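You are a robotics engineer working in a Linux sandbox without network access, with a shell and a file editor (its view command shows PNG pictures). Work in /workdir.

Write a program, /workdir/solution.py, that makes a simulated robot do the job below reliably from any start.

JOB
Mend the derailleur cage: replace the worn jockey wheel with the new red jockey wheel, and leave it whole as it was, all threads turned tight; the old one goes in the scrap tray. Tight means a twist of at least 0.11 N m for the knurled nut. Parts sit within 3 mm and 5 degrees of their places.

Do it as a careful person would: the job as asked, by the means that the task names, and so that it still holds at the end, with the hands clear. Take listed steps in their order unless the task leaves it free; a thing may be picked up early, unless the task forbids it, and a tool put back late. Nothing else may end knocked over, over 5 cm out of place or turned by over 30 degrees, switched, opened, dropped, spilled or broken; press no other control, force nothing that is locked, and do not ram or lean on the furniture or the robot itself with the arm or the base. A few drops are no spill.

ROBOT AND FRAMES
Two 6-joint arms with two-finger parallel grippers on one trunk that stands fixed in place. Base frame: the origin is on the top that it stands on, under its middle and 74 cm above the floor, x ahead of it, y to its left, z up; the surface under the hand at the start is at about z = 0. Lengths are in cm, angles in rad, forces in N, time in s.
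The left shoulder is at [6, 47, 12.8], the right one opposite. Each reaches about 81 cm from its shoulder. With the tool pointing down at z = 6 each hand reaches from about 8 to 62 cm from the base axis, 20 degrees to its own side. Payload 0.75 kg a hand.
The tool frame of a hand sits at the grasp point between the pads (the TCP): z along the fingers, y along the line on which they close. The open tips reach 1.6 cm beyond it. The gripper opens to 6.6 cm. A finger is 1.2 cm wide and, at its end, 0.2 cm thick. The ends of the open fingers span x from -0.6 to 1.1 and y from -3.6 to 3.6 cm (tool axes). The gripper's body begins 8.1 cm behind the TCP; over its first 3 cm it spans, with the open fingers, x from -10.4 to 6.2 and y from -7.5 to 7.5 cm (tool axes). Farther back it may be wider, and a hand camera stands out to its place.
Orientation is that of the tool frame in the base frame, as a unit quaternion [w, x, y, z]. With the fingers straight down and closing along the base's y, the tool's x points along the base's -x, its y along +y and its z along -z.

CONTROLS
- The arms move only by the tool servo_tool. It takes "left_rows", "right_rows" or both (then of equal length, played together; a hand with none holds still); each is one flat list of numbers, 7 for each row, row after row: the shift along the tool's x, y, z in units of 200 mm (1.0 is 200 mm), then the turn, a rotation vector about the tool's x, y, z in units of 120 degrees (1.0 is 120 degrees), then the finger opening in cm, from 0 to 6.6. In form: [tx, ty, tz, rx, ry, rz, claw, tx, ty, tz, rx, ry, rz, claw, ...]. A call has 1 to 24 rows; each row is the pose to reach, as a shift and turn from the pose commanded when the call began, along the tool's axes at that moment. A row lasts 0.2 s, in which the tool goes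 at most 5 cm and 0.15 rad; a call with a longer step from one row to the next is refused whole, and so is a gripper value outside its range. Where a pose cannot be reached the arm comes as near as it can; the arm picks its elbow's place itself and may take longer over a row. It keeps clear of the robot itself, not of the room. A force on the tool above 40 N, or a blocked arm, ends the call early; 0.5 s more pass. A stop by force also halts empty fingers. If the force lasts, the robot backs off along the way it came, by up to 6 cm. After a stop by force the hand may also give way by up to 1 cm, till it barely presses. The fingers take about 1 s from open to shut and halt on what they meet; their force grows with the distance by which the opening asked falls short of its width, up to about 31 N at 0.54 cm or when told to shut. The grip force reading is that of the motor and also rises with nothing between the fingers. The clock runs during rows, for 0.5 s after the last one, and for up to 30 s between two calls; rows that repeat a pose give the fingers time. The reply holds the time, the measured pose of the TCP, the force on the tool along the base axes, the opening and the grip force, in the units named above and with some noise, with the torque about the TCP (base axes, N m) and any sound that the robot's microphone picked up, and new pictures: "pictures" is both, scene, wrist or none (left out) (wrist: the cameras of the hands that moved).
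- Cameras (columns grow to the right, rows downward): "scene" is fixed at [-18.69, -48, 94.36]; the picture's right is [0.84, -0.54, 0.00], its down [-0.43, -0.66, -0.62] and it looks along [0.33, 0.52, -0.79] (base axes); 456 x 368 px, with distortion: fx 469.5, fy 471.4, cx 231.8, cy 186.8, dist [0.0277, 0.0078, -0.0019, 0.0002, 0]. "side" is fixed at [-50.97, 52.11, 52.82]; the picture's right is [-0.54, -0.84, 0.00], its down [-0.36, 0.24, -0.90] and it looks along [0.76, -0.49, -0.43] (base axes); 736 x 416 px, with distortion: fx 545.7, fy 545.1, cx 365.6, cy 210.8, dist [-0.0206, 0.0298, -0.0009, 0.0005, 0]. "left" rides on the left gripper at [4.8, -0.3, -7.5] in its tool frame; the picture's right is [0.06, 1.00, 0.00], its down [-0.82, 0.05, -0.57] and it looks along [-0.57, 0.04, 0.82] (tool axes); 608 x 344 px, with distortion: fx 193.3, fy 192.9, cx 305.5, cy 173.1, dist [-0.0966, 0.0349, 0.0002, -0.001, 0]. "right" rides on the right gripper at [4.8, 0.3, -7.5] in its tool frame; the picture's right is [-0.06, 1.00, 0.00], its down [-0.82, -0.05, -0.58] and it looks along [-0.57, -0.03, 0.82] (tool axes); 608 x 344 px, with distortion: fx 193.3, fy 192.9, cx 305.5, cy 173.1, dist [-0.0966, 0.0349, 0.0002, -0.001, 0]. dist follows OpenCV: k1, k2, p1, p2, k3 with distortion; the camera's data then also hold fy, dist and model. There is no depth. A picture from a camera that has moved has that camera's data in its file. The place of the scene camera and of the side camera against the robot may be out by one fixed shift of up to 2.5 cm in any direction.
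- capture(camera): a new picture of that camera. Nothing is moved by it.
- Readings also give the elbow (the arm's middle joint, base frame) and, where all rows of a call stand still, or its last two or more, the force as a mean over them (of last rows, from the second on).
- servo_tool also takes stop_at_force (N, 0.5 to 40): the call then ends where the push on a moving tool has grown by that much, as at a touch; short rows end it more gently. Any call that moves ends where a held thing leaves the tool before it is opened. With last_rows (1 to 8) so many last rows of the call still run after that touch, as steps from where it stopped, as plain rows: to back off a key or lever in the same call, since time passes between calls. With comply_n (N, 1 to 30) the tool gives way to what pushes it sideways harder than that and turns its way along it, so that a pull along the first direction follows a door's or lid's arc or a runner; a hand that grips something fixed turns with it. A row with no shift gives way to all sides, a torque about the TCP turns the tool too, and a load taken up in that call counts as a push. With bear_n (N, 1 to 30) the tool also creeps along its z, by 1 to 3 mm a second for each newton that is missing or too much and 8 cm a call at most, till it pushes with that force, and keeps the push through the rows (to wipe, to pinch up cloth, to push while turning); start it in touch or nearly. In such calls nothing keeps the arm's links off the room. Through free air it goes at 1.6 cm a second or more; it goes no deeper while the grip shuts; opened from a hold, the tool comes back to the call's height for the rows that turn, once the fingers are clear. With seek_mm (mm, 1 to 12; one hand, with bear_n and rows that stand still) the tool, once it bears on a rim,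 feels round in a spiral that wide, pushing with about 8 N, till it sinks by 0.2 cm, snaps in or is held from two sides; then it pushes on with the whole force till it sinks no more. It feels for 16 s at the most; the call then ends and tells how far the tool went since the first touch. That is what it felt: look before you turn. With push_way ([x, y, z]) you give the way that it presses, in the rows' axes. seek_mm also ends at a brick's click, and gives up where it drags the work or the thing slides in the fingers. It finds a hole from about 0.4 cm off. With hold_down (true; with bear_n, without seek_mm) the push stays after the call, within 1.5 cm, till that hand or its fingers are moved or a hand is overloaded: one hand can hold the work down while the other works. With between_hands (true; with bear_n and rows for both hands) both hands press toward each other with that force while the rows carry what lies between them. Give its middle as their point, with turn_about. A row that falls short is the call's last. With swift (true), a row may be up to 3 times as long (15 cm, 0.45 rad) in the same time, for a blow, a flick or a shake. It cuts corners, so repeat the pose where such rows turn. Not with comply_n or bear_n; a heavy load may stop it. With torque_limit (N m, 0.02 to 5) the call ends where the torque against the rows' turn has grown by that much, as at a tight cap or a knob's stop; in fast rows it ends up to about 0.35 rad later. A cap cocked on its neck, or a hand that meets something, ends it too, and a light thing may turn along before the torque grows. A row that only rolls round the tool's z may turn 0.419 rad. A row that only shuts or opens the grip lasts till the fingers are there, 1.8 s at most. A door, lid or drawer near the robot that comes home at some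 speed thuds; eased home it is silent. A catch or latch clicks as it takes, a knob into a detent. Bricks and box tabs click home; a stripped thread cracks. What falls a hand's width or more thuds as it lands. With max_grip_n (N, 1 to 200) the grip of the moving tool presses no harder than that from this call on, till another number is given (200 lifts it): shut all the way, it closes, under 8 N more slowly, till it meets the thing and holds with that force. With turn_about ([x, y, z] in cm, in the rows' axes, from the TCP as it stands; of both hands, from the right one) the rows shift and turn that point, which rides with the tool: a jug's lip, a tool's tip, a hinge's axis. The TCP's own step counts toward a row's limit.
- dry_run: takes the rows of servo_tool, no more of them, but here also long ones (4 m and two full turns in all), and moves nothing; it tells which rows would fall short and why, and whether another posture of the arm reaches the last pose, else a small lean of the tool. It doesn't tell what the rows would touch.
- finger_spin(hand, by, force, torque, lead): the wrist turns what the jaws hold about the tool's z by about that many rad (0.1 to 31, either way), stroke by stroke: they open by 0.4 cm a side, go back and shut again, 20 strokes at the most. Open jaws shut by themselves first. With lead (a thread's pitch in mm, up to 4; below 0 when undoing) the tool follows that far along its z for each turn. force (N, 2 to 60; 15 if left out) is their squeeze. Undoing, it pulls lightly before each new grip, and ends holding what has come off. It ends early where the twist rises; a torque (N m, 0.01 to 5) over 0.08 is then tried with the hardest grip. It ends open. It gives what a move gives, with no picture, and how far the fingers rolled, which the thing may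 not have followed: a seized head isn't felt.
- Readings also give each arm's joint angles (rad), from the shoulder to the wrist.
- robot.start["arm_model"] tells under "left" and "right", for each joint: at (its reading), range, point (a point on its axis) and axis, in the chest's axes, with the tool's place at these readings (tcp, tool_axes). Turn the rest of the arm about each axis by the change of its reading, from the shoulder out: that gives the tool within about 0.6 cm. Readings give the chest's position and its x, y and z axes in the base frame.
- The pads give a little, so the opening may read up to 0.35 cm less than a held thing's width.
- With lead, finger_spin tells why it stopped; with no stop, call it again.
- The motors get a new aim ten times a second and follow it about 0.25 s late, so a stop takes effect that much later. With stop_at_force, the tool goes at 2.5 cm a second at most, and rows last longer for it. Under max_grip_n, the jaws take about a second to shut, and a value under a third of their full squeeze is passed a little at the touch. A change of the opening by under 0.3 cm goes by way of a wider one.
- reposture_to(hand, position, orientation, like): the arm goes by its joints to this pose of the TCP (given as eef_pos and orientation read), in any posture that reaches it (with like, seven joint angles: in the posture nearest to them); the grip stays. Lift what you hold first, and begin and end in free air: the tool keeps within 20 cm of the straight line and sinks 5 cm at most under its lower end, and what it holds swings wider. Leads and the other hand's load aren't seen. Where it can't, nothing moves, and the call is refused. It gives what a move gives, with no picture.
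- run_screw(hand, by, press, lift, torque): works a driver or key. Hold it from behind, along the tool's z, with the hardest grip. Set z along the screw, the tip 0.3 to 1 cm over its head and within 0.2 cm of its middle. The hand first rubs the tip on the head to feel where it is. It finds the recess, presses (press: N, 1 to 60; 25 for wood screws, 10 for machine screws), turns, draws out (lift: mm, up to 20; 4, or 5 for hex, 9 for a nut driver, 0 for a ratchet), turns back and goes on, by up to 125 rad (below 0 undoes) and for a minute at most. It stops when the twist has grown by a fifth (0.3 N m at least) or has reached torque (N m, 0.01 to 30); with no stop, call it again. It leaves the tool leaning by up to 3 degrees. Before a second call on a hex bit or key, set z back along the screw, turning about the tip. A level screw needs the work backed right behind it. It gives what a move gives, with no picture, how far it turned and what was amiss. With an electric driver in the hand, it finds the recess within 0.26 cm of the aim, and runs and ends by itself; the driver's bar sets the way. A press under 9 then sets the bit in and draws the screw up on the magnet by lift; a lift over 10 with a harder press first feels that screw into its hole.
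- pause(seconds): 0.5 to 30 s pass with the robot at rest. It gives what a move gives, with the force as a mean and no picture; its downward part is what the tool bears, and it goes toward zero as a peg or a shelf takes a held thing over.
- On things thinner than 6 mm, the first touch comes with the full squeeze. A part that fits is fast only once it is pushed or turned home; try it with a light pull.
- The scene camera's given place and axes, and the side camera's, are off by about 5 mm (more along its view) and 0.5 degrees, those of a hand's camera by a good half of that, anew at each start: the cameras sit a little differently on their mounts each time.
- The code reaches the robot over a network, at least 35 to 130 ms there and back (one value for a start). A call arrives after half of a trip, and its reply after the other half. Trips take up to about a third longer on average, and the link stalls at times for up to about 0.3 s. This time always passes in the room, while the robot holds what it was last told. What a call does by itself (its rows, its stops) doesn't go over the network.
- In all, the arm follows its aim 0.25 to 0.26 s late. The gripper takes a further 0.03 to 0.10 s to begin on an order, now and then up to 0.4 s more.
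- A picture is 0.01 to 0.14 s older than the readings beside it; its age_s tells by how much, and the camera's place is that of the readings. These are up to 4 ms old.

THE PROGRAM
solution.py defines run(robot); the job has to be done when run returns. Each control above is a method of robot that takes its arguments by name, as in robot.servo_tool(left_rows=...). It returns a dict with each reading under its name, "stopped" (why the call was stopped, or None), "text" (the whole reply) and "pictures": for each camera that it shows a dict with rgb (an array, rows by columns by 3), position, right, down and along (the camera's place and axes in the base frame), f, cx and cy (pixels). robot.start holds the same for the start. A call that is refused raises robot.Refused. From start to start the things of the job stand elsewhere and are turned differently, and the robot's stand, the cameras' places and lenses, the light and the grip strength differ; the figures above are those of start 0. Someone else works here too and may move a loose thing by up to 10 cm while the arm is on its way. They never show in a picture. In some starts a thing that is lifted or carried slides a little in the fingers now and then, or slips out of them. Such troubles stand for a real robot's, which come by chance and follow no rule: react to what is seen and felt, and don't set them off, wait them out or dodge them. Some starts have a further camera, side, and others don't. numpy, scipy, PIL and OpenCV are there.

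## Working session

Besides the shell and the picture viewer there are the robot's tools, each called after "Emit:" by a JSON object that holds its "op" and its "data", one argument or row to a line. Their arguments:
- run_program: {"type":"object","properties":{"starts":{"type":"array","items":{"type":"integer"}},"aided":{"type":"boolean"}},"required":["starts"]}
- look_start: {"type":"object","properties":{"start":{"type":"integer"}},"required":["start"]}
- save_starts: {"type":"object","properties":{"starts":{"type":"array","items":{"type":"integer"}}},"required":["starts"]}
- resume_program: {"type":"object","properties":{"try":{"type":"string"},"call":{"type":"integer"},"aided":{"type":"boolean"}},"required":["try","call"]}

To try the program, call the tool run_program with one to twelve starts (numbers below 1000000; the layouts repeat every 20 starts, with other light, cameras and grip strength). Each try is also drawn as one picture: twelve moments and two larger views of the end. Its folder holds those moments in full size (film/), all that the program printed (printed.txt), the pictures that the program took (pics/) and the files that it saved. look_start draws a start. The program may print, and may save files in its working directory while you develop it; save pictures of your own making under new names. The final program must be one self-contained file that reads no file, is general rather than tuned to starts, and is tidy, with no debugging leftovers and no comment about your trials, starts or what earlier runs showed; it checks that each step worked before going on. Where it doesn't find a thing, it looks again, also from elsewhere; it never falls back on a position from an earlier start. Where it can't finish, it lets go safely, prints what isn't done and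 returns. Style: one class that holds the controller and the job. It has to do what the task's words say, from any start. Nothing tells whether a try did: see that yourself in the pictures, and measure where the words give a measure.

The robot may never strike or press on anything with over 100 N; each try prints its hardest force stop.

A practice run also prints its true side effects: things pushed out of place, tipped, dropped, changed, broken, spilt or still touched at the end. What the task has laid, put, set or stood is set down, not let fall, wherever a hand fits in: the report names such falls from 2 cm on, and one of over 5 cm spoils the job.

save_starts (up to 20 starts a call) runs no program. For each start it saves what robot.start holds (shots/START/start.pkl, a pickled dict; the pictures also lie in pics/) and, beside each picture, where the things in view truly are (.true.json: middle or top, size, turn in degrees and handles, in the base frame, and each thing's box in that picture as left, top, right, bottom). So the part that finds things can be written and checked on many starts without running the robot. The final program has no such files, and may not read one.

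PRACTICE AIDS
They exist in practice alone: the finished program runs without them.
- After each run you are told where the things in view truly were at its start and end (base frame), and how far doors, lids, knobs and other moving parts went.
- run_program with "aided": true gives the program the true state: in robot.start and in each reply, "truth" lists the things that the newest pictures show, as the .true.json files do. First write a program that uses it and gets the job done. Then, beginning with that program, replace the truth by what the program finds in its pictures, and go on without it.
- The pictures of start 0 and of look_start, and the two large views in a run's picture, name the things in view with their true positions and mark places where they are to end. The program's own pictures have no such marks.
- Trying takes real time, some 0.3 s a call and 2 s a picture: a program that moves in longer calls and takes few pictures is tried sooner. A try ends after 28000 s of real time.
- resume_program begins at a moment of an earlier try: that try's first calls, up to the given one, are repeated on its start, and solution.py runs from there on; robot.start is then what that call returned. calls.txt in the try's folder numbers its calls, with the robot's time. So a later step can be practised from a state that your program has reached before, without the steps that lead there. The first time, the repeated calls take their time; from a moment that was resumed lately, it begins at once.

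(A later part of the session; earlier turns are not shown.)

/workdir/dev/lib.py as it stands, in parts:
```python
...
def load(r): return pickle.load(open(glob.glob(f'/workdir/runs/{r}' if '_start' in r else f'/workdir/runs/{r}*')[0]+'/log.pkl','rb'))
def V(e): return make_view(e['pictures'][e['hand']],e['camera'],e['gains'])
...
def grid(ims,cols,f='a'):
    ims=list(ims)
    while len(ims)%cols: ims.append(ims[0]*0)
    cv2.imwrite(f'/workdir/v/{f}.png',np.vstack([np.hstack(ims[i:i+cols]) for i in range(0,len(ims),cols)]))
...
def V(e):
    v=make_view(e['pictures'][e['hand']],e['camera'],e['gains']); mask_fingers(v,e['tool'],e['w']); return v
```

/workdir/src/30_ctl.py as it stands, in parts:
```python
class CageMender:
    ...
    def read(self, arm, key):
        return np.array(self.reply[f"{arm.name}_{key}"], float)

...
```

Emit:
{"op": "run_program", "data": {
  "starts": [4003,4104,4205,4306,4408,4514,4615,4717,4818,4919,5007,5109],
  "aided": true
}}

```text
start 4003: the program ran to its end; ended at 1404 s after 1045 calls; force stops 0; side effects: none; picture: runs/053_start4003/film.png
truly, at the start (base frame, cm): red jockey wheel middle [12.0, 4.2, 5.4], turned -90.0 degrees; bearing seal middle [12.0, 4.2, 6.0], turned -90.0 degrees; red jockey wheel middle [11.3, -20.4, 2.2], turned -113.0 degrees; bearing seal middle [12.0, -4.2, 6.0], turned -90.0 degrees; dust cover middle [12.0, -4.2, 6.4], turned -90.0 degrees; cage plate middle [12.0, 0.0, 7.3], turned -90.0 degrees; knurled nut middle [12.0, 4.2, 7.7], turned -90.0 degrees; knurled nut middle [12.0, -4.2, 7.7], turned -90.0 degrees; worn jockey wheel middle [12.0, -4.2, 5.4], turned -90.0 degrees; scrap tray top [12.0, 28.0, 0.4], turned -90.0 degrees; masking tape middle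 [52.2, -43.0, 1.3], turned -76.0 degrees; oil can middle [49.8, 43.0, 9.3], turned -104.0 degrees; scrap tray middle [12.0, 28.0, 1.5], turned -90.0 degrees; leaflet middle [42.4, -11.7, 13.3], turned -106.0 degrees; wheel rest middle [11.3, -20.4, 0.9], turned -113.0 degrees
truly, at the end (base frame, cm): red jockey wheel middle [12.0, 4.2, 5.4], turned -90.0 degrees; bearing seal middle [12.0, 4.2, 6.0], turned -90.0 degrees; red jockey wheel middle [12.0, -4.2, 5.4], turned 127.0 degrees; bearing seal middle [12.0, -4.2, 6.0], turned -122.0 degrees; dust cover middle [12.0, -4.2, 6.4], turned -90.0 degrees; cage plate middle [12.1, -0.1, 7.3], turned -90.0 degrees; knurled nut middle [12.0, 4.2, 7.7], turned -68.0 degrees; knurled nut middle [12.0, -4.2, 7.6], turned -75.0 degrees; worn jockey wheel middle [12.3, 28.1, 0.8], turned -90.0 degrees; scrap tray top [12.0, 28.0, 0.4], turned -90.0 degrees; scrap tray middle [12.0, 28.0, 1.5], turned -90.0 degrees; wheel rest middle [11.3, -20.4, 0.9], turned -113.0 degrees; leaflet middle [42.4, -11.7, 13.3], turned -106.0 degrees; oil can middle [49.8, 43.0, 9.3], turned -104.0 degrees; masking tape middle [52.2, -43.0, 1.3], turned -76.0 degrees
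590 Trouble while trying to put the bearing seal on: the bearing seal slipped out of the fingers.
The cage is mended.
calls 1046 pics 100 cpu 24

start 4104: the program ran to its end; ended at 1834 s after 1335 calls; force stops 0; side effects: none; picture: runs/053_start4104/film.png
truly, at the start (base frame, cm): red jockey wheel middle [12.0, 4.2, 5.4], turned -90.0 degrees; bearing seal middle [12.0, 4.2, 6.0], turned -90.0 degrees; red jockey wheel middle [11.8, -26.6, 2.2], turned -85.0 degrees; bearing seal middle [12.0, -4.2, 6.0], turned -90.0 degrees; cage plate middle [12.0, 0.0, 7.3], turned -90.0 degrees; knurled nut middle [12.0, 4.2, 7.7], turned -90.0 degrees; knurled nut middle [12.0, -4.2, 7.7], turned -90.0 degrees; worn jockey wheel middle [12.0, -4.2, 5.4], turned -90.0 degrees; scrap tray top [12.0, 28.0, 0.4], turned -90.0 degrees; leaflet middle [38.7, 7.0, 13.3], turned -72.0 degrees; oil can middle [49.8, 43.0, 9.3], turned -104.0 degrees; wheel rest middle [11.8, -26.6, 0.9], turned -85.0 degrees; scrap tray middle [12.0, 28.0, 1.5], turned -90.0 degrees
truly, at the end (base frame, cm): red jockey wheel middle [12.0, 4.2, 5.4], turned -90.0 degrees; bearing seal middle [12.0, 4.2, 6.0], turned -90.0 degrees; dust cover middle [12.0, 4.2, 6.4], turned -90.0 degrees; red jockey wheel middle [12.0, -4.2, 5.4], turned -127.0 degrees; bearing seal middle [12.0, -4.2, 6.0], turned -90.0 degrees; cage plate middle [11.9, -0.1, 7.3], turned -90.0 degrees; knurled nut middle [12.0, 4.2, 7.6], turned -86.0 degrees; knurled nut middle [12.0, -4.2, 7.6], turned -54.0 degrees; worn jockey wheel middle [12.3, 28.2, 0.8], turned -90.0 degrees; scrap tray top [12.0, 28.0, 0.4], turned -90.0 degrees; wheel rest middle [11.8, -26.6, 0.9], turned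 -85.0 degrees; scrap tray middle [12.0, 28.0, 1.5], turned -90.0 degrees; leaflet middle [38.7, 7.0, 13.3], turned -72.0 degrees; oil can middle [49.8, 43.0, 9.3], turned -104.0 degrees; masking tape middle [52.2, -43.0, 1.3], turned -76.0 degrees
445 Trouble while trying to take the dust cover off: the dust cover slipped out of the fingers.
488 Trouble while trying to take the dust cover off: the dust cover slipped out of the fingers.
The cage is mended.
calls 1336 pics 115 cpu 28

start 4205: the program ran to its end; ended at 1515 s after 1110 calls; force stops 0; side effects: none; picture: runs/053_start4205/film.png
truly, at the start (base frame, cm): red jockey wheel middle [12.0, -0.8, 5.4], turned -90.0 degrees; bearing seal middle [12.0, -0.8, 6.0], turned -90.0 degrees; red jockey wheel middle [5.5, -17.8, 2.2], turned -53.0 degrees; bearing seal middle [12.0, -9.2, 6.0], turned -90.0 degrees; cage plate middle [12.0, -5.0, 7.3], turned -90.0 degrees; knurled nut middle [12.0, -0.8, 7.7], turned -90.0 degrees; knurled nut middle [12.0, -9.2, 7.7], turned -90.0 degrees; worn jockey wheel middle [12.0, -9.2, 5.4], turned -90.0 degrees; scrap tray top [12.0, 23.0, 0.4], turned -90.0 degrees; leaflet middle [45.4, -9.9, 13.3], turned -99.0 degrees; scrap tray middle [12.0, 23.0, 1.5], turned -90.0 degrees; oil can middle [49.8, 38.0, 9.3], turned -104.0 degrees; wheel rest middle [5.5, -17.8, 0.9], turned -53.0 degrees; masking tape middle [52.2, -48.0, 1.3], turned -76.0 degrees
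truly, at the end (base frame, cm): red jockey wheel middle [12.0, -0.8, 5.4], turned -90.0 degrees; bearing seal middle [12.0, -0.8, 6.0], turned -90.0 degrees; dust cover middle [12.0, -0.8, 6.4], turned -90.0 degrees; red jockey wheel middle [12.0, -9.2, 5.4], turned -128.0 degrees; bearing seal middle [12.0, -9.2, 6.0], turned -90.0 degrees; dust cover middle [12.0, -9.2, 6.4], turned -90.0 degrees; cage plate middle [11.9, -5.0, 7.3], turned -90.0 degrees; knurled nut middle [12.0, -0.8, 7.7], turned -1.0 degrees; knurled nut middle [12.0, -9.2, 7.7], turned -17.0 degrees; worn jockey wheel middle [12.4, 23.3, 0.8], turned -90.0 degrees; scrap tray top [12.0, 23.0, 0.4], turned -90.0 degrees; scrap tray middle [12.0, 23.0, 1.5], turned -90.0 degrees; wheel rest middle [5.5, -17.8, 0.9], turned -53.0 degrees; leaflet middle [45.4, -9.9, 13.3], turned -99.0 degrees; oil can middle [49.8, 38.0, 9.3], turned -104.0 degrees
The cage is mended.
calls 1111 pics 92 cpu 23

start 4306: the program ran to its end; ended at 1566 s after 1182 calls; force stops 0; side effects: none; picture: runs/053_start4306/film.png
truly, at the start (base frame, cm): red jockey wheel middle [12.0, 4.2, 5.4], turned -90.0 degrees; bearing seal middle [12.0, 4.2, 6.0], turned -90.0 degrees; red jockey wheel middle [1.7, -15.5, 2.2], turned -55.0 degrees; bearing seal middle [12.0, -4.2, 6.0], turned -90.0 degrees; cage plate middle [12.0, 0.0, 7.3], turned -90.0 degrees; knurled nut middle [12.0, 4.2, 7.7], turned -90.0 degrees; knurled nut middle [12.0, -4.2, 7.7], turned -90.0 degrees; worn jockey wheel middle [12.0, -4.2, 5.4], turned -90.0 degrees; scrap tray top [12.0, 28.0, 0.4], turned -90.0 degrees; leaflet middle [39.4, -5.9, 13.3], turned -100.0 degrees; oil can middle [49.8, 43.0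, 9.3], turned -104.0 degrees; wheel rest middle [1.7, -15.5, 0.9], turned -55.0 degrees; scrap tray middle [12.0, 28.0, 1.5], turned -90.0 degrees
truly, at the end (base frame, cm): red jockey wheel middle [12.0, 4.2, 5.4], turned -90.0 degrees; bearing seal middle [12.0, 4.2, 6.0], turned -90.0 degrees; dust cover middle [12.0, 4.2, 6.4], turned -90.0 degrees; red jockey wheel middle [12.0, -4.2, 5.4], turned -130.0 degrees; bearing seal middle [12.0, -4.2, 6.0], turned -90.0 degrees; cage plate middle [12.0, -0.1, 7.3], turned -89.0 degrees; knurled nut middle [12.0, 4.2, 7.6], turned -84.0 degrees; knurled nut middle [12.0, -4.2, 7.6], turned -57.0 degrees; worn jockey wheel middle [12.4, 28.2, 0.8], turned -90.0 degrees; scrap tray top [12.0, 28.0, 0.4], turned -90.0 degrees; scrap tray middle [12.0, 28.0, 1.5], turned -90.0 degrees; wheel rest middle [1.7, -15.5, 0.9], turned -55.0 degrees; leaflet middle [39.4, -5.9, 13.3], turned -100.0 degrees; oil can middle [49.8, 43.0, 9.3], turned -104.0 degrees; masking tape middle [52.2, -43.0, 1.3], turned -76.0 degrees
The cage is mended.
calls 1183 pics 91 cpu 25

start 4408: the program ran to its end; ended at 1431 s after 1037 calls; force stops 0; side effects: none; picture: runs/053_start4408/film.png
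truly, at the start (base frame, cm): red jockey wheel middle [12.0, 4.2, 5.4], turned -90.0 degrees; bearing seal middle [12.0, 4.2, 6.0], turned -90.0 degrees; red jockey wheel middle [10.0, -26.8, 2.2], turned -73.0 degrees; bearing seal middle [12.0, -4.2, 6.0], turned -90.0 degrees; dust cover middle [12.0, -4.2, 6.4], turned -90.0 degrees; cage plate middle [12.0, 0.0, 7.3], turned -90.0 degrees; knurled nut middle [12.0, 4.2, 7.7], turned -90.0 degrees; knurled nut middle [12.0, -4.2, 7.7], turned -90.0 degrees; worn jockey wheel middle [12.0, -4.2, 5.4], turned -90.0 degrees; scrap tray top [12.0, 28.0, 0.4], turned -90.0 degrees; masking tape middle [52.2, -43.0, 1.3], turned -76.0 degrees; leaflet middle [36.8, 6.5, 13.3], turned -105.0 degrees; oil can middle [49.8, 43.0, 9.3], turned -104.0 degrees; scrap tray middle [12.0, 28.0, 1.5], turned -90.0 degrees; wheel rest middle [10.0, -26.8, 0.9], turned -73.0 degrees
truly, at the end (base frame, cm): red jockey wheel middle [12.0, 4.2, 5.4], turned -90.0 degrees; bearing seal middle [12.0, 4.2, 6.0], turned -90.0 degrees; dust cover middle [12.0, 4.2, 6.4], turned -90.0 degrees; red jockey wheel middle [12.0, -4.2, 5.4], turned -135.0 degrees; bearing seal middle [12.0, -4.2, 6.0], turned -90.0 degrees; dust cover middle [12.0, -4.2, 6.4], turned -89.0 degrees; cage plate middle [12.0, -0.1, 7.3], turned -89.0 degrees; knurled nut middle [12.0, 4.2, 7.6], turned -87.0 degrees; knurled nut middle [12.0, -4.2, 7.6], turned -74.0 degrees; worn jockey wheel middle [12.3, 27.8, 0.8], turned -90.0 degrees; scrap tray top [12.0, 28.0, 0.4], turned -90.0 degrees; scrap tray middle [12.0, 28.0, 1.5], turned -90.0 degrees; wheel rest middle [10.0, -26.8, 0.9], turned -73.0 degrees; leaflet middle [36.8, 6.5, 13.3], turned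 -105.0 degrees; oil can middle [49.8, 43.0, 9.3], turned -104.0 degrees; masking tape middle [52.2, -43.0, 1.3], turned -76.0 degrees
The cage is mended.
calls 1038 pics 96 cpu 23

start 4514: the program ran to its end; ended at 992 s after 763 calls; force stops 0; side effects: none; picture: runs/053_start4514/film.png
truly, at the start (base frame, cm): red jockey wheel middle [12.0, 4.2, 5.4], turned -90.0 degrees; bearing seal middle [12.0, 4.2, 6.0], turned -90.0 degrees; red jockey wheel middle [5.3, -24.1, 2.2], turned -124.0 degrees; bearing seal middle [12.0, -4.2, 6.0], turned -90.0 degrees; dust cover middle [12.0, -4.2, 6.4], turned -90.0 degrees; cage plate middle [12.0, 0.0, 7.3], turned -90.0 degrees; knurled nut middle [12.0, 4.2, 7.7], turned -90.0 degrees; knurled nut middle [12.0, -4.2, 7.7], turned -90.0 degrees; worn jockey wheel middle [12.0, -4.2, 5.4], turned -90.0 degrees; scrap tray top [12.0, 28.0, 0.4], turned -90.0 degrees; masking tape middle [52.2, -43.0, 1.3], turned -76.0 degrees; scrap tray middle [12.0, 28.0, 1.5], turned -90.0 degrees; leaflet middle [38.4, -6.9, 13.3], turned -105.0 degrees; oil can middle [49.8, 43.0, 9.3], turned -104.0 degrees
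truly, at the end (base frame, cm): red jockey wheel middle [12.0, 4.2, 5.4], turned -90.0 degrees; bearing seal middle [12.0, 4.2, 6.0], turned -90.0 degrees; dust cover middle [12.0, 4.2, 6.4], turned -90.0 degrees; red jockey wheel middle [12.0, -4.2, 5.4], turned 131.0 degrees; bearing seal middle [18.1, -11.8, 0.7], turned -15.0 degrees; dust cover middle [18.0, -11.8, 0.2], turned -15.0 degrees; cage plate middle [18.2, -24.8, 0.7], turned -90.0 degrees; knurled nut middle [16.9, -17.0, 0.6], turned -124.0 degrees; knurled nut middle [11.7, -16.9, 0.6], turned -106.0 degrees; worn jockey wheel middle [12.1, 27.8, 0.8], turned -90.0 degrees; scrap tray top [12.0, 27.4, 0.4], turned -90.0 degrees; scrap tray middle [12.0, 27.4, 1.5], turned -90.0 degrees; wheel rest middle [5.3, -24.1, 0.9], turned -124.0 degrees; leaflet middle [38.4, -6.9, 13.3], turned -105.0 degrees; oil can middle [49.8, 43.0, 9.3], turned -104.0 degrees; masking tape middle [52.2, -43.0, 1.3], turned -76.0 degrees
609 Trouble while trying to put the bearing seal on: the bearing seal was not found.
639 Trouble while trying to put the bearing seal on: the bearing seal was not found.
669 Trouble while trying to put the bearing seal on: the bearing seal was not found.
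699 Trouble while trying to put the bearing seal on: the bearing seal was not found.
729 Trouble while trying to put the bearing seal on: the bearing seal was not found.
759 Trouble while trying to put the bearing seal on: the bearing seal was not found.
Not done: put the bearing seal on; put the dust cover on; put the cage plate on; screw a nut on tight; screw a nut on tight
calls 764 pics 125 cpu 25

start 4615: the simulator could not run this start; take another

start 4717: the program ran to its end; ended at 1551 s after 1148 calls; force stops 0; side effects: none; picture: runs/053_start4717/film.png
truly, at the start (base frame, cm): red jockey wheel middle [12.0, 4.2, 5.4], turned -90.0 degrees; bearing seal middle [12.0, 4.2, 6.0], turned -90.0 degrees; red jockey wheel middle [13.2, -18.4, 2.2], turned -94.0 degrees; bearing seal middle [12.0, -4.2, 6.0], turned -90.0 degrees; cage plate middle [12.0, 0.0, 7.3], turned -90.0 degrees; knurled nut middle [12.0, 4.2, 7.7], turned -90.0 degrees; knurled nut middle [12.0, -4.2, 7.7], turned -90.0 degrees; worn jockey wheel middle [12.0, -4.2, 5.4], turned -90.0 degrees; scrap tray top [12.0, 28.0, 0.4], turned -90.0 degrees; leaflet middle [40.9, 0.3, 13.3], turned -100.0 degrees; oil can middle [49.8, 43.1, 9.3], turned -104.0 degrees; wheel rest middle [13.2, -18.4, 0.9], turned -94.0 degrees; scrap tray middle [12.0, 28.0, 1.5], turned -90.0 degrees
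truly, at the end (base frame, cm): red jockey wheel middle [12.0, 4.2, 5.4], turned -90.0 degrees; bearing seal middle [12.0, 4.2, 6.0], turned -90.0 degrees; dust cover middle [12.0, 4.2, 6.4], turned -90.0 degrees; red jockey wheel middle [12.0, -4.2, 5.4], turned -121.0 degrees; bearing seal middle [12.0, -4.2, 6.0], turned -90.0 degrees; dust cover middle [12.0, -4.2, 6.4], turned -90.0 degrees; cage plate middle [12.1, 0.0, 7.3], turned -90.0 degrees; knurled nut middle [12.0, 4.2, 7.6], turned -72.0 degrees; knurled nut middle [12.0, -4.2, 7.7], turned -6.0 degrees; worn jockey wheel middle [12.3, 28.2, 0.8], turned -90.0 degrees; scrap tray top [12.0, 28.0, 0.4], turned -90.0 degrees; scrap tray middle [12.0, 28.0, 1.5], turned -90.0 degrees; wheel rest middle [13.2, -18.4, 0.9], turned -94.0 degrees; leaflet middle [40.9, 0.3, 13.3], turned -100.0 degrees; oil can middle [49.8, 43.1, 9.3], turned -104.0 degrees; masking tape middle [52.2, -43.0, 1.3], turned -76.0 degrees
The cage is mended.
calls 1149 pics 91 cpu 24

start 4818: the program ran to its end; ended at 1504 s after 1089 calls; force stops 0; side effects: none; picture: runs/053_start4818/film.png
truly, at the start (base frame, cm): red jockey wheel middle [12.0, 4.2, 5.4], turned -90.0 degrees; bearing seal middle [12.0, 4.2, 6.0], turned -90.0 degrees; dust cover middle [12.0, 4.2, 6.4], turned -90.0 degrees; red jockey wheel middle [22.1, -25.8, 2.2], turned -97.0 degrees; bearing seal middle [12.0, -4.2, 6.0], turned -90.0 degrees; cage plate middle [12.0, 0.0, 7.3], turned -90.0 degrees; knurled nut middle [12.0, 4.2, 7.7], turned -90.0 degrees; knurled nut middle [12.0, -4.2, 7.7], turned -90.0 degrees; worn jockey wheel middle [12.0, -4.2, 5.4], turned -90.0 degrees; scrap tray top [12.0,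 28.0, 0.4], turned -90.0 degrees; leaflet middle [40.5, 6.7, 13.3], turned -76.0 degrees; wheel rest middle [22.1, -25.8, 0.9], turned -97.0 degrees; scrap tray middle [12.0, 28.0, 1.5], turned -90.0 degrees; oil can middle [49.8, 43.0, 9.3], turned -104.0 degrees
truly, at the end (base frame, cm): red jockey wheel middle [12.0, 4.2, 5.4], turned -90.0 degrees; bearing seal middle [12.0, 4.2, 6.0], turned -90.0 degrees; dust cover middle [12.0, 4.2, 6.4], turned -90.0 degrees; red jockey wheel middle [12.0, -4.2, 5.4], turned -142.0 degrees; bearing seal middle [12.0, -4.2, 6.0], turned -90.0 degrees; dust cover middle [12.0, -4.2, 6.4], turned -90.0 degrees; cage plate middle [12.0, -0.1, 7.3], turned -90.0 degrees; knurled nut middle [12.0, 4.2, 7.6], turned -101.0 degrees; knurled nut middle [12.0, -4.2, 7.6], turned -86.0 degrees; worn jockey wheel middle [12.1, 28.2, 0.8], turned -89.0 degrees; scrap tray top [12.0, 28.0, 0.4], turned -90.0 degrees; scrap tray middle [12.0, 28.0, 1.5], turned -90.0 degrees; wheel rest middle [22.1, -25.8, 0.9], turned -97.0 degrees; leaflet middle [40.5, 6.7, 13.3], turned -76.0 degrees; oil can middle [49.8, 43.0, 9.3], turned -104.0 degrees; masking tape middle [52.2, -43.0, 1.3], turned -76.0 degrees
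The cage is mended.
calls 1090 pics 92 cpu 24

start 4919: the program ran to its end; ended at 1454 s after 1056 calls; force stops 0; side effects: none; picture: runs/053_start4919/film.png
truly, at the start (base frame, cm): red jockey wheel middle [12.0, 4.2, 5.4], turned -90.0 degrees; bearing seal middle [12.0, 4.2, 6.0], turned -90.0 degrees; red jockey wheel middle [11.1, -18.8, 2.2], turned -118.0 degrees; bearing seal middle [12.0, -4.2, 6.0], turned -90.0 degrees; cage plate middle [12.0, 0.0, 7.3], turned -90.0 degrees; knurled nut middle [12.0, 4.2, 7.7], turned -90.0 degrees; knurled nut middle [12.0, -4.2, 7.7], turned -90.0 degrees; worn jockey wheel middle [12.0, -4.2, 5.4], turned -90.0 degrees; scrap tray top [12.0, 28.0, 0.4], turned -90.0 degrees; leaflet middle [39.8, -8.0, 13.3], turned -103.0 degrees; oil can middle [49.8, 43.0, 9.3], turned -104.0 degrees; wheel rest middle [11.1, -18.8, 0.9], turned -118.0 degrees; scrap tray middle [12.0, 28.0, 1.5], turned -90.0 degrees
truly, at the end (base frame, cm): red jockey wheel middle [12.0, 4.2, 5.4], turned -90.0 degrees; bearing seal middle [12.0, 4.2, 6.0], turned -90.0 degrees; red jockey wheel middle [12.0, -4.2, 5.4], turned -70.0 degrees; bearing seal middle [12.0, -4.2, 6.0], turned -92.0 degrees; cage plate middle [12.0, -0.1, 7.3], turned -90.0 degrees; knurled nut middle [12.0, 4.2, 7.7], turned -5.0 degrees; knurled nut middle [12.0, -4.2, 7.6], turned -53.0 degrees; worn jockey wheel middle [12.3, 28.0, 0.8], turned -90.0 degrees; scrap tray top [12.0, 28.0, 0.4], turned -90.0 degrees; scrap tray middle [12.0, 28.0, 1.5], turned -90.0 degrees; wheel rest middle [11.1, -18.8, 0.9], turned -118.0 degrees; leaflet middle [39.8, -8.0, 13.3], turned -103.0 degrees; oil can middle [49.8,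 43.0, 9.3], turned -104.0 degrees; masking tape middle [52.2, -43.0, 1.3], turned -76.0 degrees
551 Trouble while trying to put the new wheel on: the new wheel slipped out of the fingers.
The cage is mended.
calls 1057 pics 99 cpu 24

start 5007: the program ran to its end; ended at 1442 s after 1050 calls; force stops 0; side effects: none; picture: runs/053_start5007/film.png
truly, at the start (base frame, cm): red jockey wheel middle [12.0, -0.8, 5.4], turned -90.0 degrees; red jockey wheel middle [16.5, -24.2, 2.2], turned -67.0 degrees; bearing seal middle [12.0, -9.2, 6.0], turned -90.0 degrees; cage plate middle [12.0, -5.0, 7.3], turned -90.0 degrees; knurled nut middle [12.0, -0.8, 7.7], turned -90.0 degrees; knurled nut middle [12.0, -9.2, 7.7], turned -90.0 degrees; worn jockey wheel middle [12.0, -9.2, 5.4], turned -90.0 degrees; scrap tray top [12.0, 23.0, 0.4], turned -90.0 degrees; leaflet middle [42.8, -12.8, 13.3], turned -76.0 degrees; wheel rest middle [16.5, -24.2, 0.9], turned -67.0 degrees; scrap tray middle [12.0, 23.0, 1.5], turned -90.0 degrees; oil can middle [49.8, 38.0, 9.3], turned -104.0 degrees
truly, at the end (base frame, cm): red jockey wheel middle [12.0, -0.8, 5.4], turned -90.0 degrees; bearing seal middle [12.0, -0.8, 6.0], turned -90.0 degrees; dust cover middle [12.0, -0.8, 6.4], turned -90.0 degrees; red jockey wheel middle [12.0, -9.2, 5.4], turned -127.0 degrees; bearing seal middle [12.0, -9.2, 6.0], turned -90.0 degrees; cage plate middle [12.0, -5.1, 7.3], turned -90.0 degrees; knurled nut middle [12.0, -0.8, 7.6], turned -116.0 degrees; knurled nut middle [12.0, -9.2, 7.6], turned -90.0 degrees; worn jockey wheel middle [12.5, 22.7, 0.8], turned -90.0 degrees; scrap tray top [12.0, 22.5, 0.4], turned -90.0 degrees; wheel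 rest middle [16.5, -24.2, 0.9], turned -67.0 degrees; scrap tray middle [12.0, 22.5, 1.5], turned -90.0 degrees; leaflet middle [42.8, -12.8, 13.3], turned -76.0 degrees; oil can middle [49.8, 38.0, 9.3], turned -104.0 degrees
The cage is mended.
calls 1051 pics 94 cpu 23

start 5109: the program ran to its end; ended at 1977 s after 1565 calls; force stops 1, the hardest at 40 N; side effects: none; picture: runs/053_start5109/film.png
truly, at the start (base frame, cm): red jockey wheel middle [12.0, 4.2, 5.4], turned -90.0 degrees; bearing seal middle [12.0, 4.2, 6.0], turned -90.0 degrees; red jockey wheel middle [20.0, -17.6, 2.2], turned -96.0 degrees; bearing seal middle [12.0, -4.2, 6.0], turned -90.0 degrees; cage plate middle [12.0, 0.0, 7.3], turned -90.0 degrees; knurled nut middle [12.0, 4.2, 7.7], turned -90.0 degrees; knurled nut middle [12.0, -4.2, 7.7], turned -90.0 degrees; worn jockey wheel middle [12.0, -4.2, 5.4], turned -90.0 degrees; scrap tray top [12.0, 28.0, 0.4], turned -90.0 degrees; oil can middle [49.8, 43.1, 9.3], turned -104.0 degrees; leaflet middle [43.4, -11.2, 13.3], turned -82.0 degrees; wheel rest middle [20.0, -17.6, 0.9], turned -96.0 degrees; scrap tray middle [12.0, 28.0, 1.5], turned -90.0 degrees
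truly, at the end (base frame, cm): red jockey wheel middle [12.0, 4.2, 5.4], turned -90.0 degrees; bearing seal middle [12.0, 4.2, 6.0], turned -90.0 degrees; red jockey wheel middle [12.0, -4.2, 5.4], turned -126.0 degrees; bearing seal middle [12.0, -4.2, 6.0], turned -91.0 degrees; cage plate middle [12.0, -0.1, 7.3], turned -89.0 degrees; knurled nut middle [12.0, 4.2, 7.6], turned -84.0 degrees; knurled nut middle [12.0, -4.2, 7.6], turned -66.0 degrees; worn jockey wheel middle [12.2, 28.2, 0.8], turned -91.0 degrees; scrap tray top [12.0, 28.0, 0.4], turned -90.0 degrees; scrap tray middle [12.0, 28.0, 1.5], turned -90.0 degrees; wheel rest middle [20.0, -17.6, 0.9], turned -96.0 degrees; leaflet middle [43.4, -11.2, 13.3], turned -82.0 degrees; oil can middle [49.8, 43.1, 9.3], turned -104.0 degrees; masking tape middle [52.2, -43.0, 1.3], turned -76.0 degrees
734 Trouble while trying to put the new wheel on: the new wheel does not go over the stud.
945 Trouble while trying to put the new wheel on: the new wheel does not go over the stud.
The cage is mended.
calls 1566 pics 118 cpu 32
```

```bash
cd /workdir; grep -E "^(park|triang|MISHAP)" runs/053_start4514/out.txt | head -14; grep -E "^(peck new|hold new|MISHAP|ground new|triang.*new|seated)" runs/053_start5109/out.txt | cut -c1-140 | awk 'NR<16 || (NR>35 && NR<50) || NR>72' | head -48; grep -n "force on\|40 N\|by force" runs/053_start5109/out.txt | cut -c1-250 | head -3;  python3 - <<'E'
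exec(open('dev/lib.py').read())
L=load('053_start4514')
ids=[i for i in range(len(L)) if L[i].get('pictures') and 'parking' in L[i]['tag']][-3:]+[i for i in range(560,610) if L[i].get('pictures') and 'examine' in L[i]['tag']][:3]
print(ids)
grid([np.clip(V(L[i]).image[...,::-1],0,255).astype('u1') for i in ids],2)
E
```

```text
triangulated new wheel [ -6.64 -24.17   1.82]
park nut [ 12.79 -16.84  -0.19] 488.3125
park nut [ 18.06 -16.82  -0.17] 394.4375
park cage plate [ 19.11 -24.56  -0.18] 38.4375
park dust cover [ 19.06 -11.8   -0.09] 143.8125
park bearing seal [ 19.09 -11.55  -0.07] 124.75
triangulated new wheel [ -6.59 -24.13   2.  ]
triangulated bearing seal [  6.08 -11.77   0.66]
MISHAP put the bearing seal on the bearing seal was not found
triangulated bearing seal [  6.08 -11.76   0.54]
MISHAP put the bearing seal on the bearing seal was not found
triangulated bearing seal [  6.15 -11.74   0.46]
MISHAP put the bearing seal on the bearing seal was not found
triangulated bearing seal [  6.1  -11.79   0.63]
triangulated new wheel [  7.98 -17.71   1.87]
triangulated new wheel [  7.98 -17.68   1.76]
ground new wheel 0.06
hold new wheel [ 0.07 -0.   -0.    0.    0.   -0.  ] 33 0.92 0.92 ('true', array([-0.1 ,  0.04, -0.  ]), 0)
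hold new wheel [ 0.04 -0.01 -0.    0.    0.   -0.  ] 36 1.00 1.00 ('true', array([0.01, 0.03, 0.09]), 0)
peck new wheel 0 [0.03 0.09 2.58] 2.43 [ 0.5 -0.5  0.7]
peck new wheel 0 [ 0.   -0.02  2.03] 1.98 [-1.   0.9  1.1]
peck new wheel 0 [ 0.05 -0.07  1.74] 1.53 [ 0.9 -0.8  4.5]
peck new wheel 1 [0.07 0.14 1.75] 1.44 [ 0.9 -0.2  4.6]
peck new wheel 2 [0.06 0.13 1.74] 1.45 [ 0.6 -0.5  5. ]
peck new wheel 3 [0.06 0.13 1.75] 1.44 [-0.5 -1.6  8.6]
peck new wheel 4 [-0.03  0.14  1.74] 1.45 [1.6 0.4 6.2]
peck new wheel 5 [0.06 0.14 1.76] 1.44 [ 0.3 -0.7  6.3]
peck new wheel 6 [-0.04 -0.15  1.74] 1.46 [-0.7 -1.5  8.9]
peck new wheel 7 [-0.07  0.2   1.74] 1.44 [-1.9 -0.8  8.7]
peck new wheel 27 [-0.08 -0.13  1.66] 1.33 [-0.3 -0.3  5. ]
peck new wheel 28 [-0.15  0.14  1.65] 1.36 [ 0.3 -3.2  4.2]
MISHAP put the new wheel on the new wheel does not go over the stud
triangulated new wheel [  7.19 -29.04   0.1 ]
ground new wheel 0.05
hold new wheel [-0.   -0.03  0.    0.   -0.    0.  ] 32 0.89 0.89 ('true', array([-0.04, -0.09, -0.25]), 7)
hold new wheel [ 0.1 -0.  -0.   0.  -0.   0. ] 26 0.72 0.72 ('true', array([ 0.04,  0.09, -0.16]), 7)
peck new wheel 0 [0.06 0.17 2.68] 2.43 [-0.5 -0.6  4.3]
peck new wheel 1 [-0.09  0.23  2.69] 2.38 [-1.3 -1.   2.7]
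peck new wheel 1 [ 0.11 -0.01  2.06] 1.93 [1.  1.4 0.2]
peck new wheel 1 [ 0.09 -0.08  1.53] 1.48 [0.5 1.3 5.5]
peck new wheel 2 [-0.08  0.15  1.54] 1.23 [-0.2 -0.2  6.8]
peck new wheel 3 [0.07 0.09 1.56] 1.24 [-0.8  0.5  5.9]
peck new wheel 4 [-0.03  0.16  1.54] 1.26 [1.  0.9 6.6]
peck new wheel 28 [-0.08  0.18  1.5 ] 1.13 [ -0.4 -10.4  10.9]
peck new wheel 29 [-0.07  0.16  1.5 ] 1.20 [-1.2 -2.1  3.2]
MISHAP put the new wheel on the new wheel does not go over the stud
triangulated new wheel [  7.06 -29.12   0.19]
ground new wheel 0.06
hold new wheel [-0.14 -0.02  0.    0.   -0.    0.  ] 35 0.97 0.97 ('true', array([-0.15, -0.07, -0.22]), 7)
hold new wheel [ 0.1  -0.01 -0.   -0.   -0.    0.  ] 24 0.67 0.67 ('true', array([ 0.03,  0.04, -0.16]), 7)
peck new wheel 0 [-0.12 -0.12  2.49] 2.43 [-0.5  1.4  2.1]
peck new wheel 0 [-0.    0.16  2.05] 1.98 [-0.3  0.1  1. ]
peck new wheel 0 [-0.05 -0.05  1.61] 1.53 [0.3 0.9 1.5]
peck new wheel 0 [-0.08 -0.02  1.2 ] 1.08 [0.4 0.5 1.5]
seated [-0.01 -0.05  0.16] [1.5 1.  1.5]
seated [-0.05  0.06  0.12] [0.2 0.  1.6]
seated [-0.06 -0.1   0.05] [0.4 2.1 2.2]
seated [-0.05  0.02  0.07] [ 0.4 -1.4  5.2]
1367:1229 attempt/screw_on/start_nut/settle/move r 1485.4 [-0.02 -4.22 10.  ] tilt [-0.2 -0.1] yaw 180 F [-0.6  1.6  0.9] Mz -0.04 w 1.79 g 26.0  stops so far: 1, the hardest at 40 N stopped in row 2 (right hand): the force on the tool passed its lim
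1368:1230 attempt/screw_on/start_nut/move r 1486.8 [-0.06 -4.19  9.89] tilt [-0.2 -0.1] yaw -180 F [ 0.6 -0.2  8.7] Mz -0.07 w 1.79 g 25.6  stops so far: 1, the hardest at 40 N
1370:1231 attempt/screw_on/start_nut/roll r 1490.5 [-0.02 -4.22  9.79] tilt [-0.2 -0.1] yaw -44 F [-0.8 -0.6  9.4] Mz 0.08 w 1.79 g 26.3  stops so far: 1, the hardest at 40 N
[475, 478, 481, 584, 587]
```

View /workdir/v/a.png

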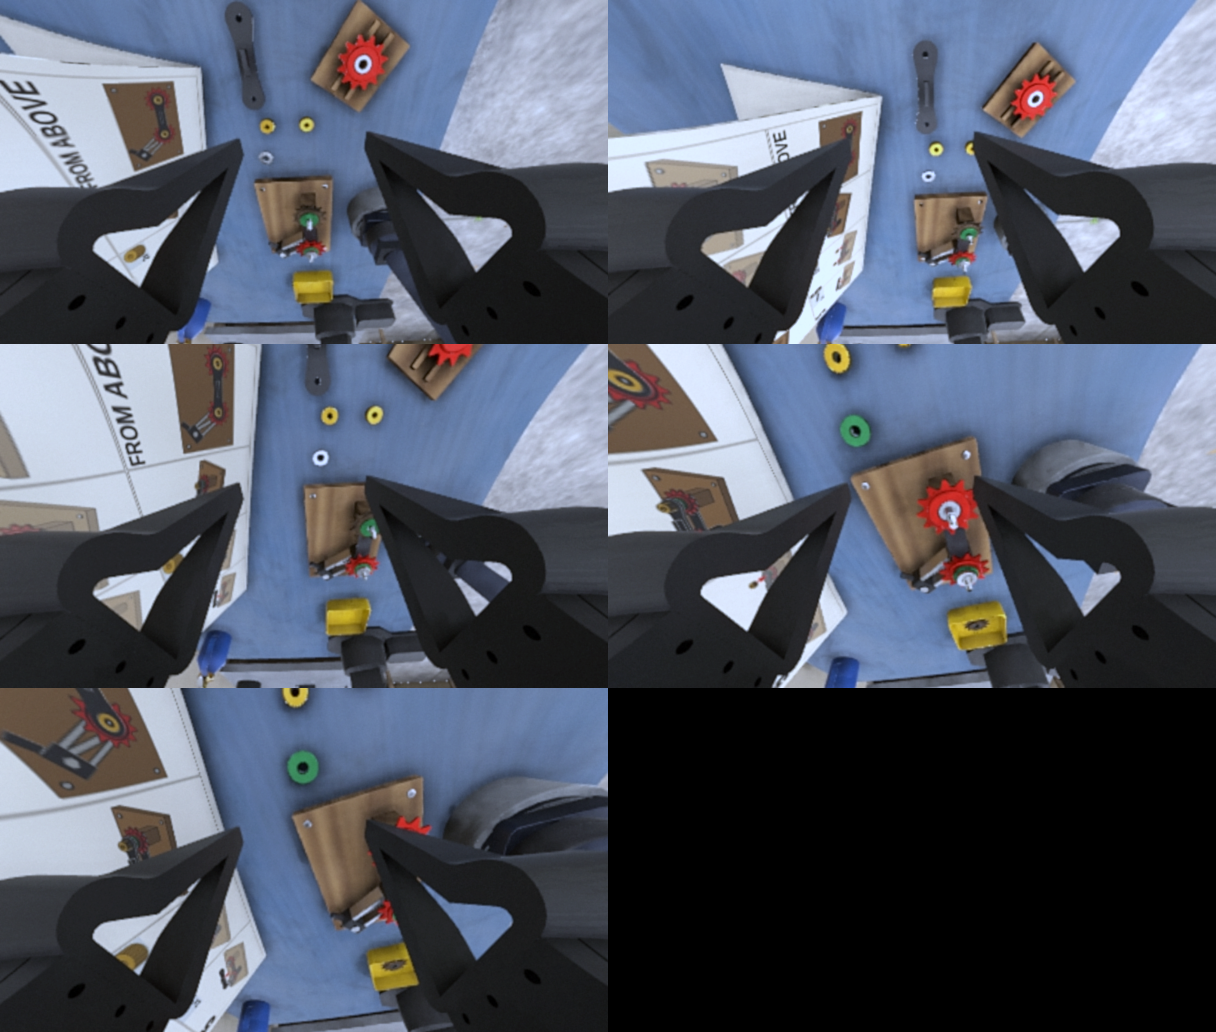

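```bash
cd /workdir && f=runs/053_start5109/out.txt; n=$(grep -n -m1 "peck new wheel 6 " $f | cut -d: -f1); sed -n "$n,+48p" $f | sed 's/attempt.put_on.slide_on.//; s/tilt.*yaw -\?0//; s/Mz.*//' | cut -c1-110; grep -B8 -m1 "hardest at" $f | cut -c1-150;  python3 - <<'E'
exec(open('dev/lib.py').read())
L=load('053_start5109')
for i in range(700,800):
    if L[i].get('pictures'): print(i,L[i]['tag'][-30:],[(t['centre'],t['tilt']) for t in L[i]['truth'] if 'red j' in t['name'] and t['centre'][1]<0])
E
```

```text
peck new wheel 6 [-0.04 -0.15  1.74] 1.46 [-0.7 -1.5  8.9]
607 move r 776.5 [ 0.03 -4.26  8.66]  F [ 0.8 -1.4 -0.3] 
608 settle/move r 777.4 [-0.03 -4.05  8.75]  F [-0.3 -1.3  0. ] 
609 move r 778.8 [-0.02 -4.01  8.63]  F [-1.9 -0.8  8.7] 
peck new wheel 7 [-0.07  0.2   1.74] 1.44 [-1.9 -0.8  8.7]
610 move r 779.8 [-0.03 -4.23  8.63]  F [-1.2 -4.  -0.2] 
611 settle/move r 780.8 [ 0.02 -4.1   8.7 ]  F [ 0.3  2.8 -1.1] 
612 settle/move r 781.9 [ 0.19 -4.18  8.91]  F [ 0.4  4.3 -0.6] 
613 settle/move r 782.9 [ 0.18 -4.24  8.91]  F [-0.3  1.5  1.2] 
614 settle/move r 783.9 [ 0.15 -4.27  8.79]  F [ 0.2 -0.5  0.4] 
615 move r 785.5 [ 0.16 -4.25  8.64]  F [-1.5 -1.4  4.6] 
peck new wheel 8 [ 0.11 -0.05  1.75] 1.44 [-1.5 -1.4  4.6]
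616 move r 786.4 [ 0.16 -4.29  8.66]  F [ 0.2 -2.7 -1.1] 
617 settle/move r 787.4 [ 0.12 -4.24  8.78]  F [ 0.9  1.2 -0.7] 
618 settle/move r 788.4 [-0.   -4.17  8.94]  F [0.9 4.1 0. ] 
619 settle/move r 789.3 [-0.13 -4.3   8.7 ]  F [0.8 3.5 1.1] 
620 settle/move r 790.3 [-0.08 -4.41  8.7 ]  F [-0.6 -1.   0.3] 
621 settle/move r 791.3 [-0.06 -4.33  8.81]  F [-0.8 -3.8 -0.5] 
622 settle/move r 792.2 [-0.15 -4.17  8.84]  F [ 0.2 -3.1  0. ] 
623 settle/move r 793.2 [-0.21 -4.24  8.77]  F [-0.4 -1.9 -0.3] 
624 settle/move r 794.2 [-0.12 -4.16  8.76]  F [ 0.6  1.7 -0.1] 
625 settle/move r 795.1 [-0.03 -4.19  8.77]  F [ 0.5  3.2 -1.4] 
626 move r 796.5 [-0.02 -4.1   8.61]  F [-0.4 -0.4  5.2] 
peck new wheel 9 [-0.06  0.1   1.72] 1.45 [-0.4 -0.4  5.2]
627 move r 797.5 [-0.04 -4.26  8.66]  F [ 0.   2.5 -1. ] 
628 settle/move r 798.4 [ 0.06 -4.1   8.79]  F [-0.4 -1.6 -1.3] 
629 move r 800.0 [ 0.04 -4.    8.65]  F [-1.6 -0.9  1.7] 
peck new wheel 10 [-0.01  0.2   1.76] 1.42 [-1.6 -0.9  1.7]
630 settle/move r 801.0 [ 0.04 -4.    8.65]  F [-0.8 -0.7  5.3] 
631 settle/move r 802.0 [ 0.04 -4.    8.64]  F [-1.2 -2.5 11.4] 
632 move r 804.0 [ 0.07 -4.02  8.54]  F [-3.  -6.1 17.1] 
peck new wheel 10 [0.02 0.2  1.64] 0.97 [-3.  -6.1 17.1]
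633 move r 804.9 [ 0.08 -4.04  8.54]  F [-1.  -2.4  2.5] 
634 settle/move r 805.9 [ 0.06 -4.26  8.52]  F [-0.4  5.7  0.7] 
635 settle/move r 806.9 [ 0.06 -4.33  8.56]  F [0.3 3.5 0.2] 
636 settle/move r 807.8 [ 0.14 -4.39  8.55]  F [-0.8  2.1 -2.8] 
637 settle/move r 808.8 [ 0.14 -4.42  8.68]  F [ 0.5  3.3 -1.6] 
638 settle/move r 809.8 [ 0.19 -4.32  8.69]  F [ 1.6  1.8 -1.2] 
639 settle/move r 810.8 [ 0.19 -4.3   8.72]  F [ 0.1  1.6 -0.5] 
640 settle/move r 811.7 [ 0.16 -4.37  8.73]  F [ 0.2  3.4 -0.4] 
641 settle/move r 812.7 [ 0.14 -4.33  8.73]  F [ 0.5  2.2 -0.8] 
642 move r 814.2 [ 0.12 -4.34  8.55]  F [ 0.  -0.4  7.7] 
peck new wheel 11 [ 0.08 -0.14  1.66] 1.34 [ 0.  -0.4  7.7]
643 move r 815.2 [ 0.04 -4.35  8.63]  F [-0.5 -3.8 -0.5] 
644 settle/move r 816.1 [-0.07 -4.06  8.73]  F [-0.7 -4.3 -0.9] 
645 move r 817.7 [-0.09 -4.02  8.51]  F [ 1.1 -0.8  6.6] 
peck new wheel 12 [-0.13  0.18  1.62] 1.36 [ 1.1 -0.8  6.6]
646 move r 818.7 [-0.11 -4.21  8.55]  F [-0.4 -0.7  0.4] 
647 settle/move r 819.7 [ 0.04 -4.15  8.59]  F [-0.2  2.8 -0.8] 
1223 PIC ttempt/screw_on/take_off/check_hold/look
hold nut [ 0.   -0.03  0.    0.    0.   -0.  ] 12 0.92 0.46 ('true', array([-0.12, -0.03, -0.06]), 0)
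1224 attempt/screw_on/start_nut/travel/move r 1478.2 [ -0.06 -17.23  11.42] tilt [0.2 0.1] yaw 75 F [ 0.  -0.4 -1.2] Mz 0.01 w 1.79 g 25.5 
1225 attempt/screw_on/start_nut/travel/move r 1482.2 [-0.09 -4.18 11.51] tilt [-0.3  0.1] yaw 180 F [-1.1 -4.1 -0.4] Mz -0.03 w 1.79 g 25.6 
1226 attempt/screw_on/start_nut/travel/move r 1483.4 [-0.11 -4.3  10.81] tilt [-0.3 -0.6] yaw -180 F [-0.3 -0.1  0.1] Mz -0.01 w 1.79 g 26.2 
1227 PIC tempt/screw_on/start_nut/check_hold/look
hold nut [-0.08 -0.05 -0.   -0.   -0.    0.  ] 12 0.86 0.50 ('true', array([-0.06, -0.03,  0.03]), 0)
1228 attempt/screw_on/start_nut/settle/move r 1484.5 [-0.07 -4.   10.1 ] tilt [-0.3  0.2] yaw -180 F [0.7 0.2 0.8] Mz 0.07 w 1.79 g 25.9 
1229 attempt/screw_on/start_nut/settle/move r 1485.4 [-0.02 -4.22 10.  ] tilt [-0.2 -0.1] yaw 180 F [-0.6  1.6  0.9] Mz -0.04 w 1.79 g 26.0  stops so 
734 attempt/recover/look [([11.9, -4.0, 7.2], 2)]
736 attempt/recover/look [([12.0, -3.7, 10.1], 2)]
739 r/parking_place/look_down/look [([12.1, -21.5, 16.7], 2)]
742 r/parking_place/look_down/look [([20.1, -25.4, 16.5], 2)]
745 r/parking_place/look_down/look [([20.0, -15.5, 16.7], 2)]
758 /locate/examine/look_down/look [([19.2, -28.9, 0.6], 7)]
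761 /locate/examine/look_down/look [([19.2, -28.9, 0.6], 7)]
764 g_in_reach/locate/examine/look [([19.2, -28.9, 0.6], 7)]
784 ut_on/take_off/check_hold/look [([19.2, -29.1, 4.9], 7)]
788 ut_on/slide_on/check_hold/look [([12.0, -4.0, 9.3], 7)]
```

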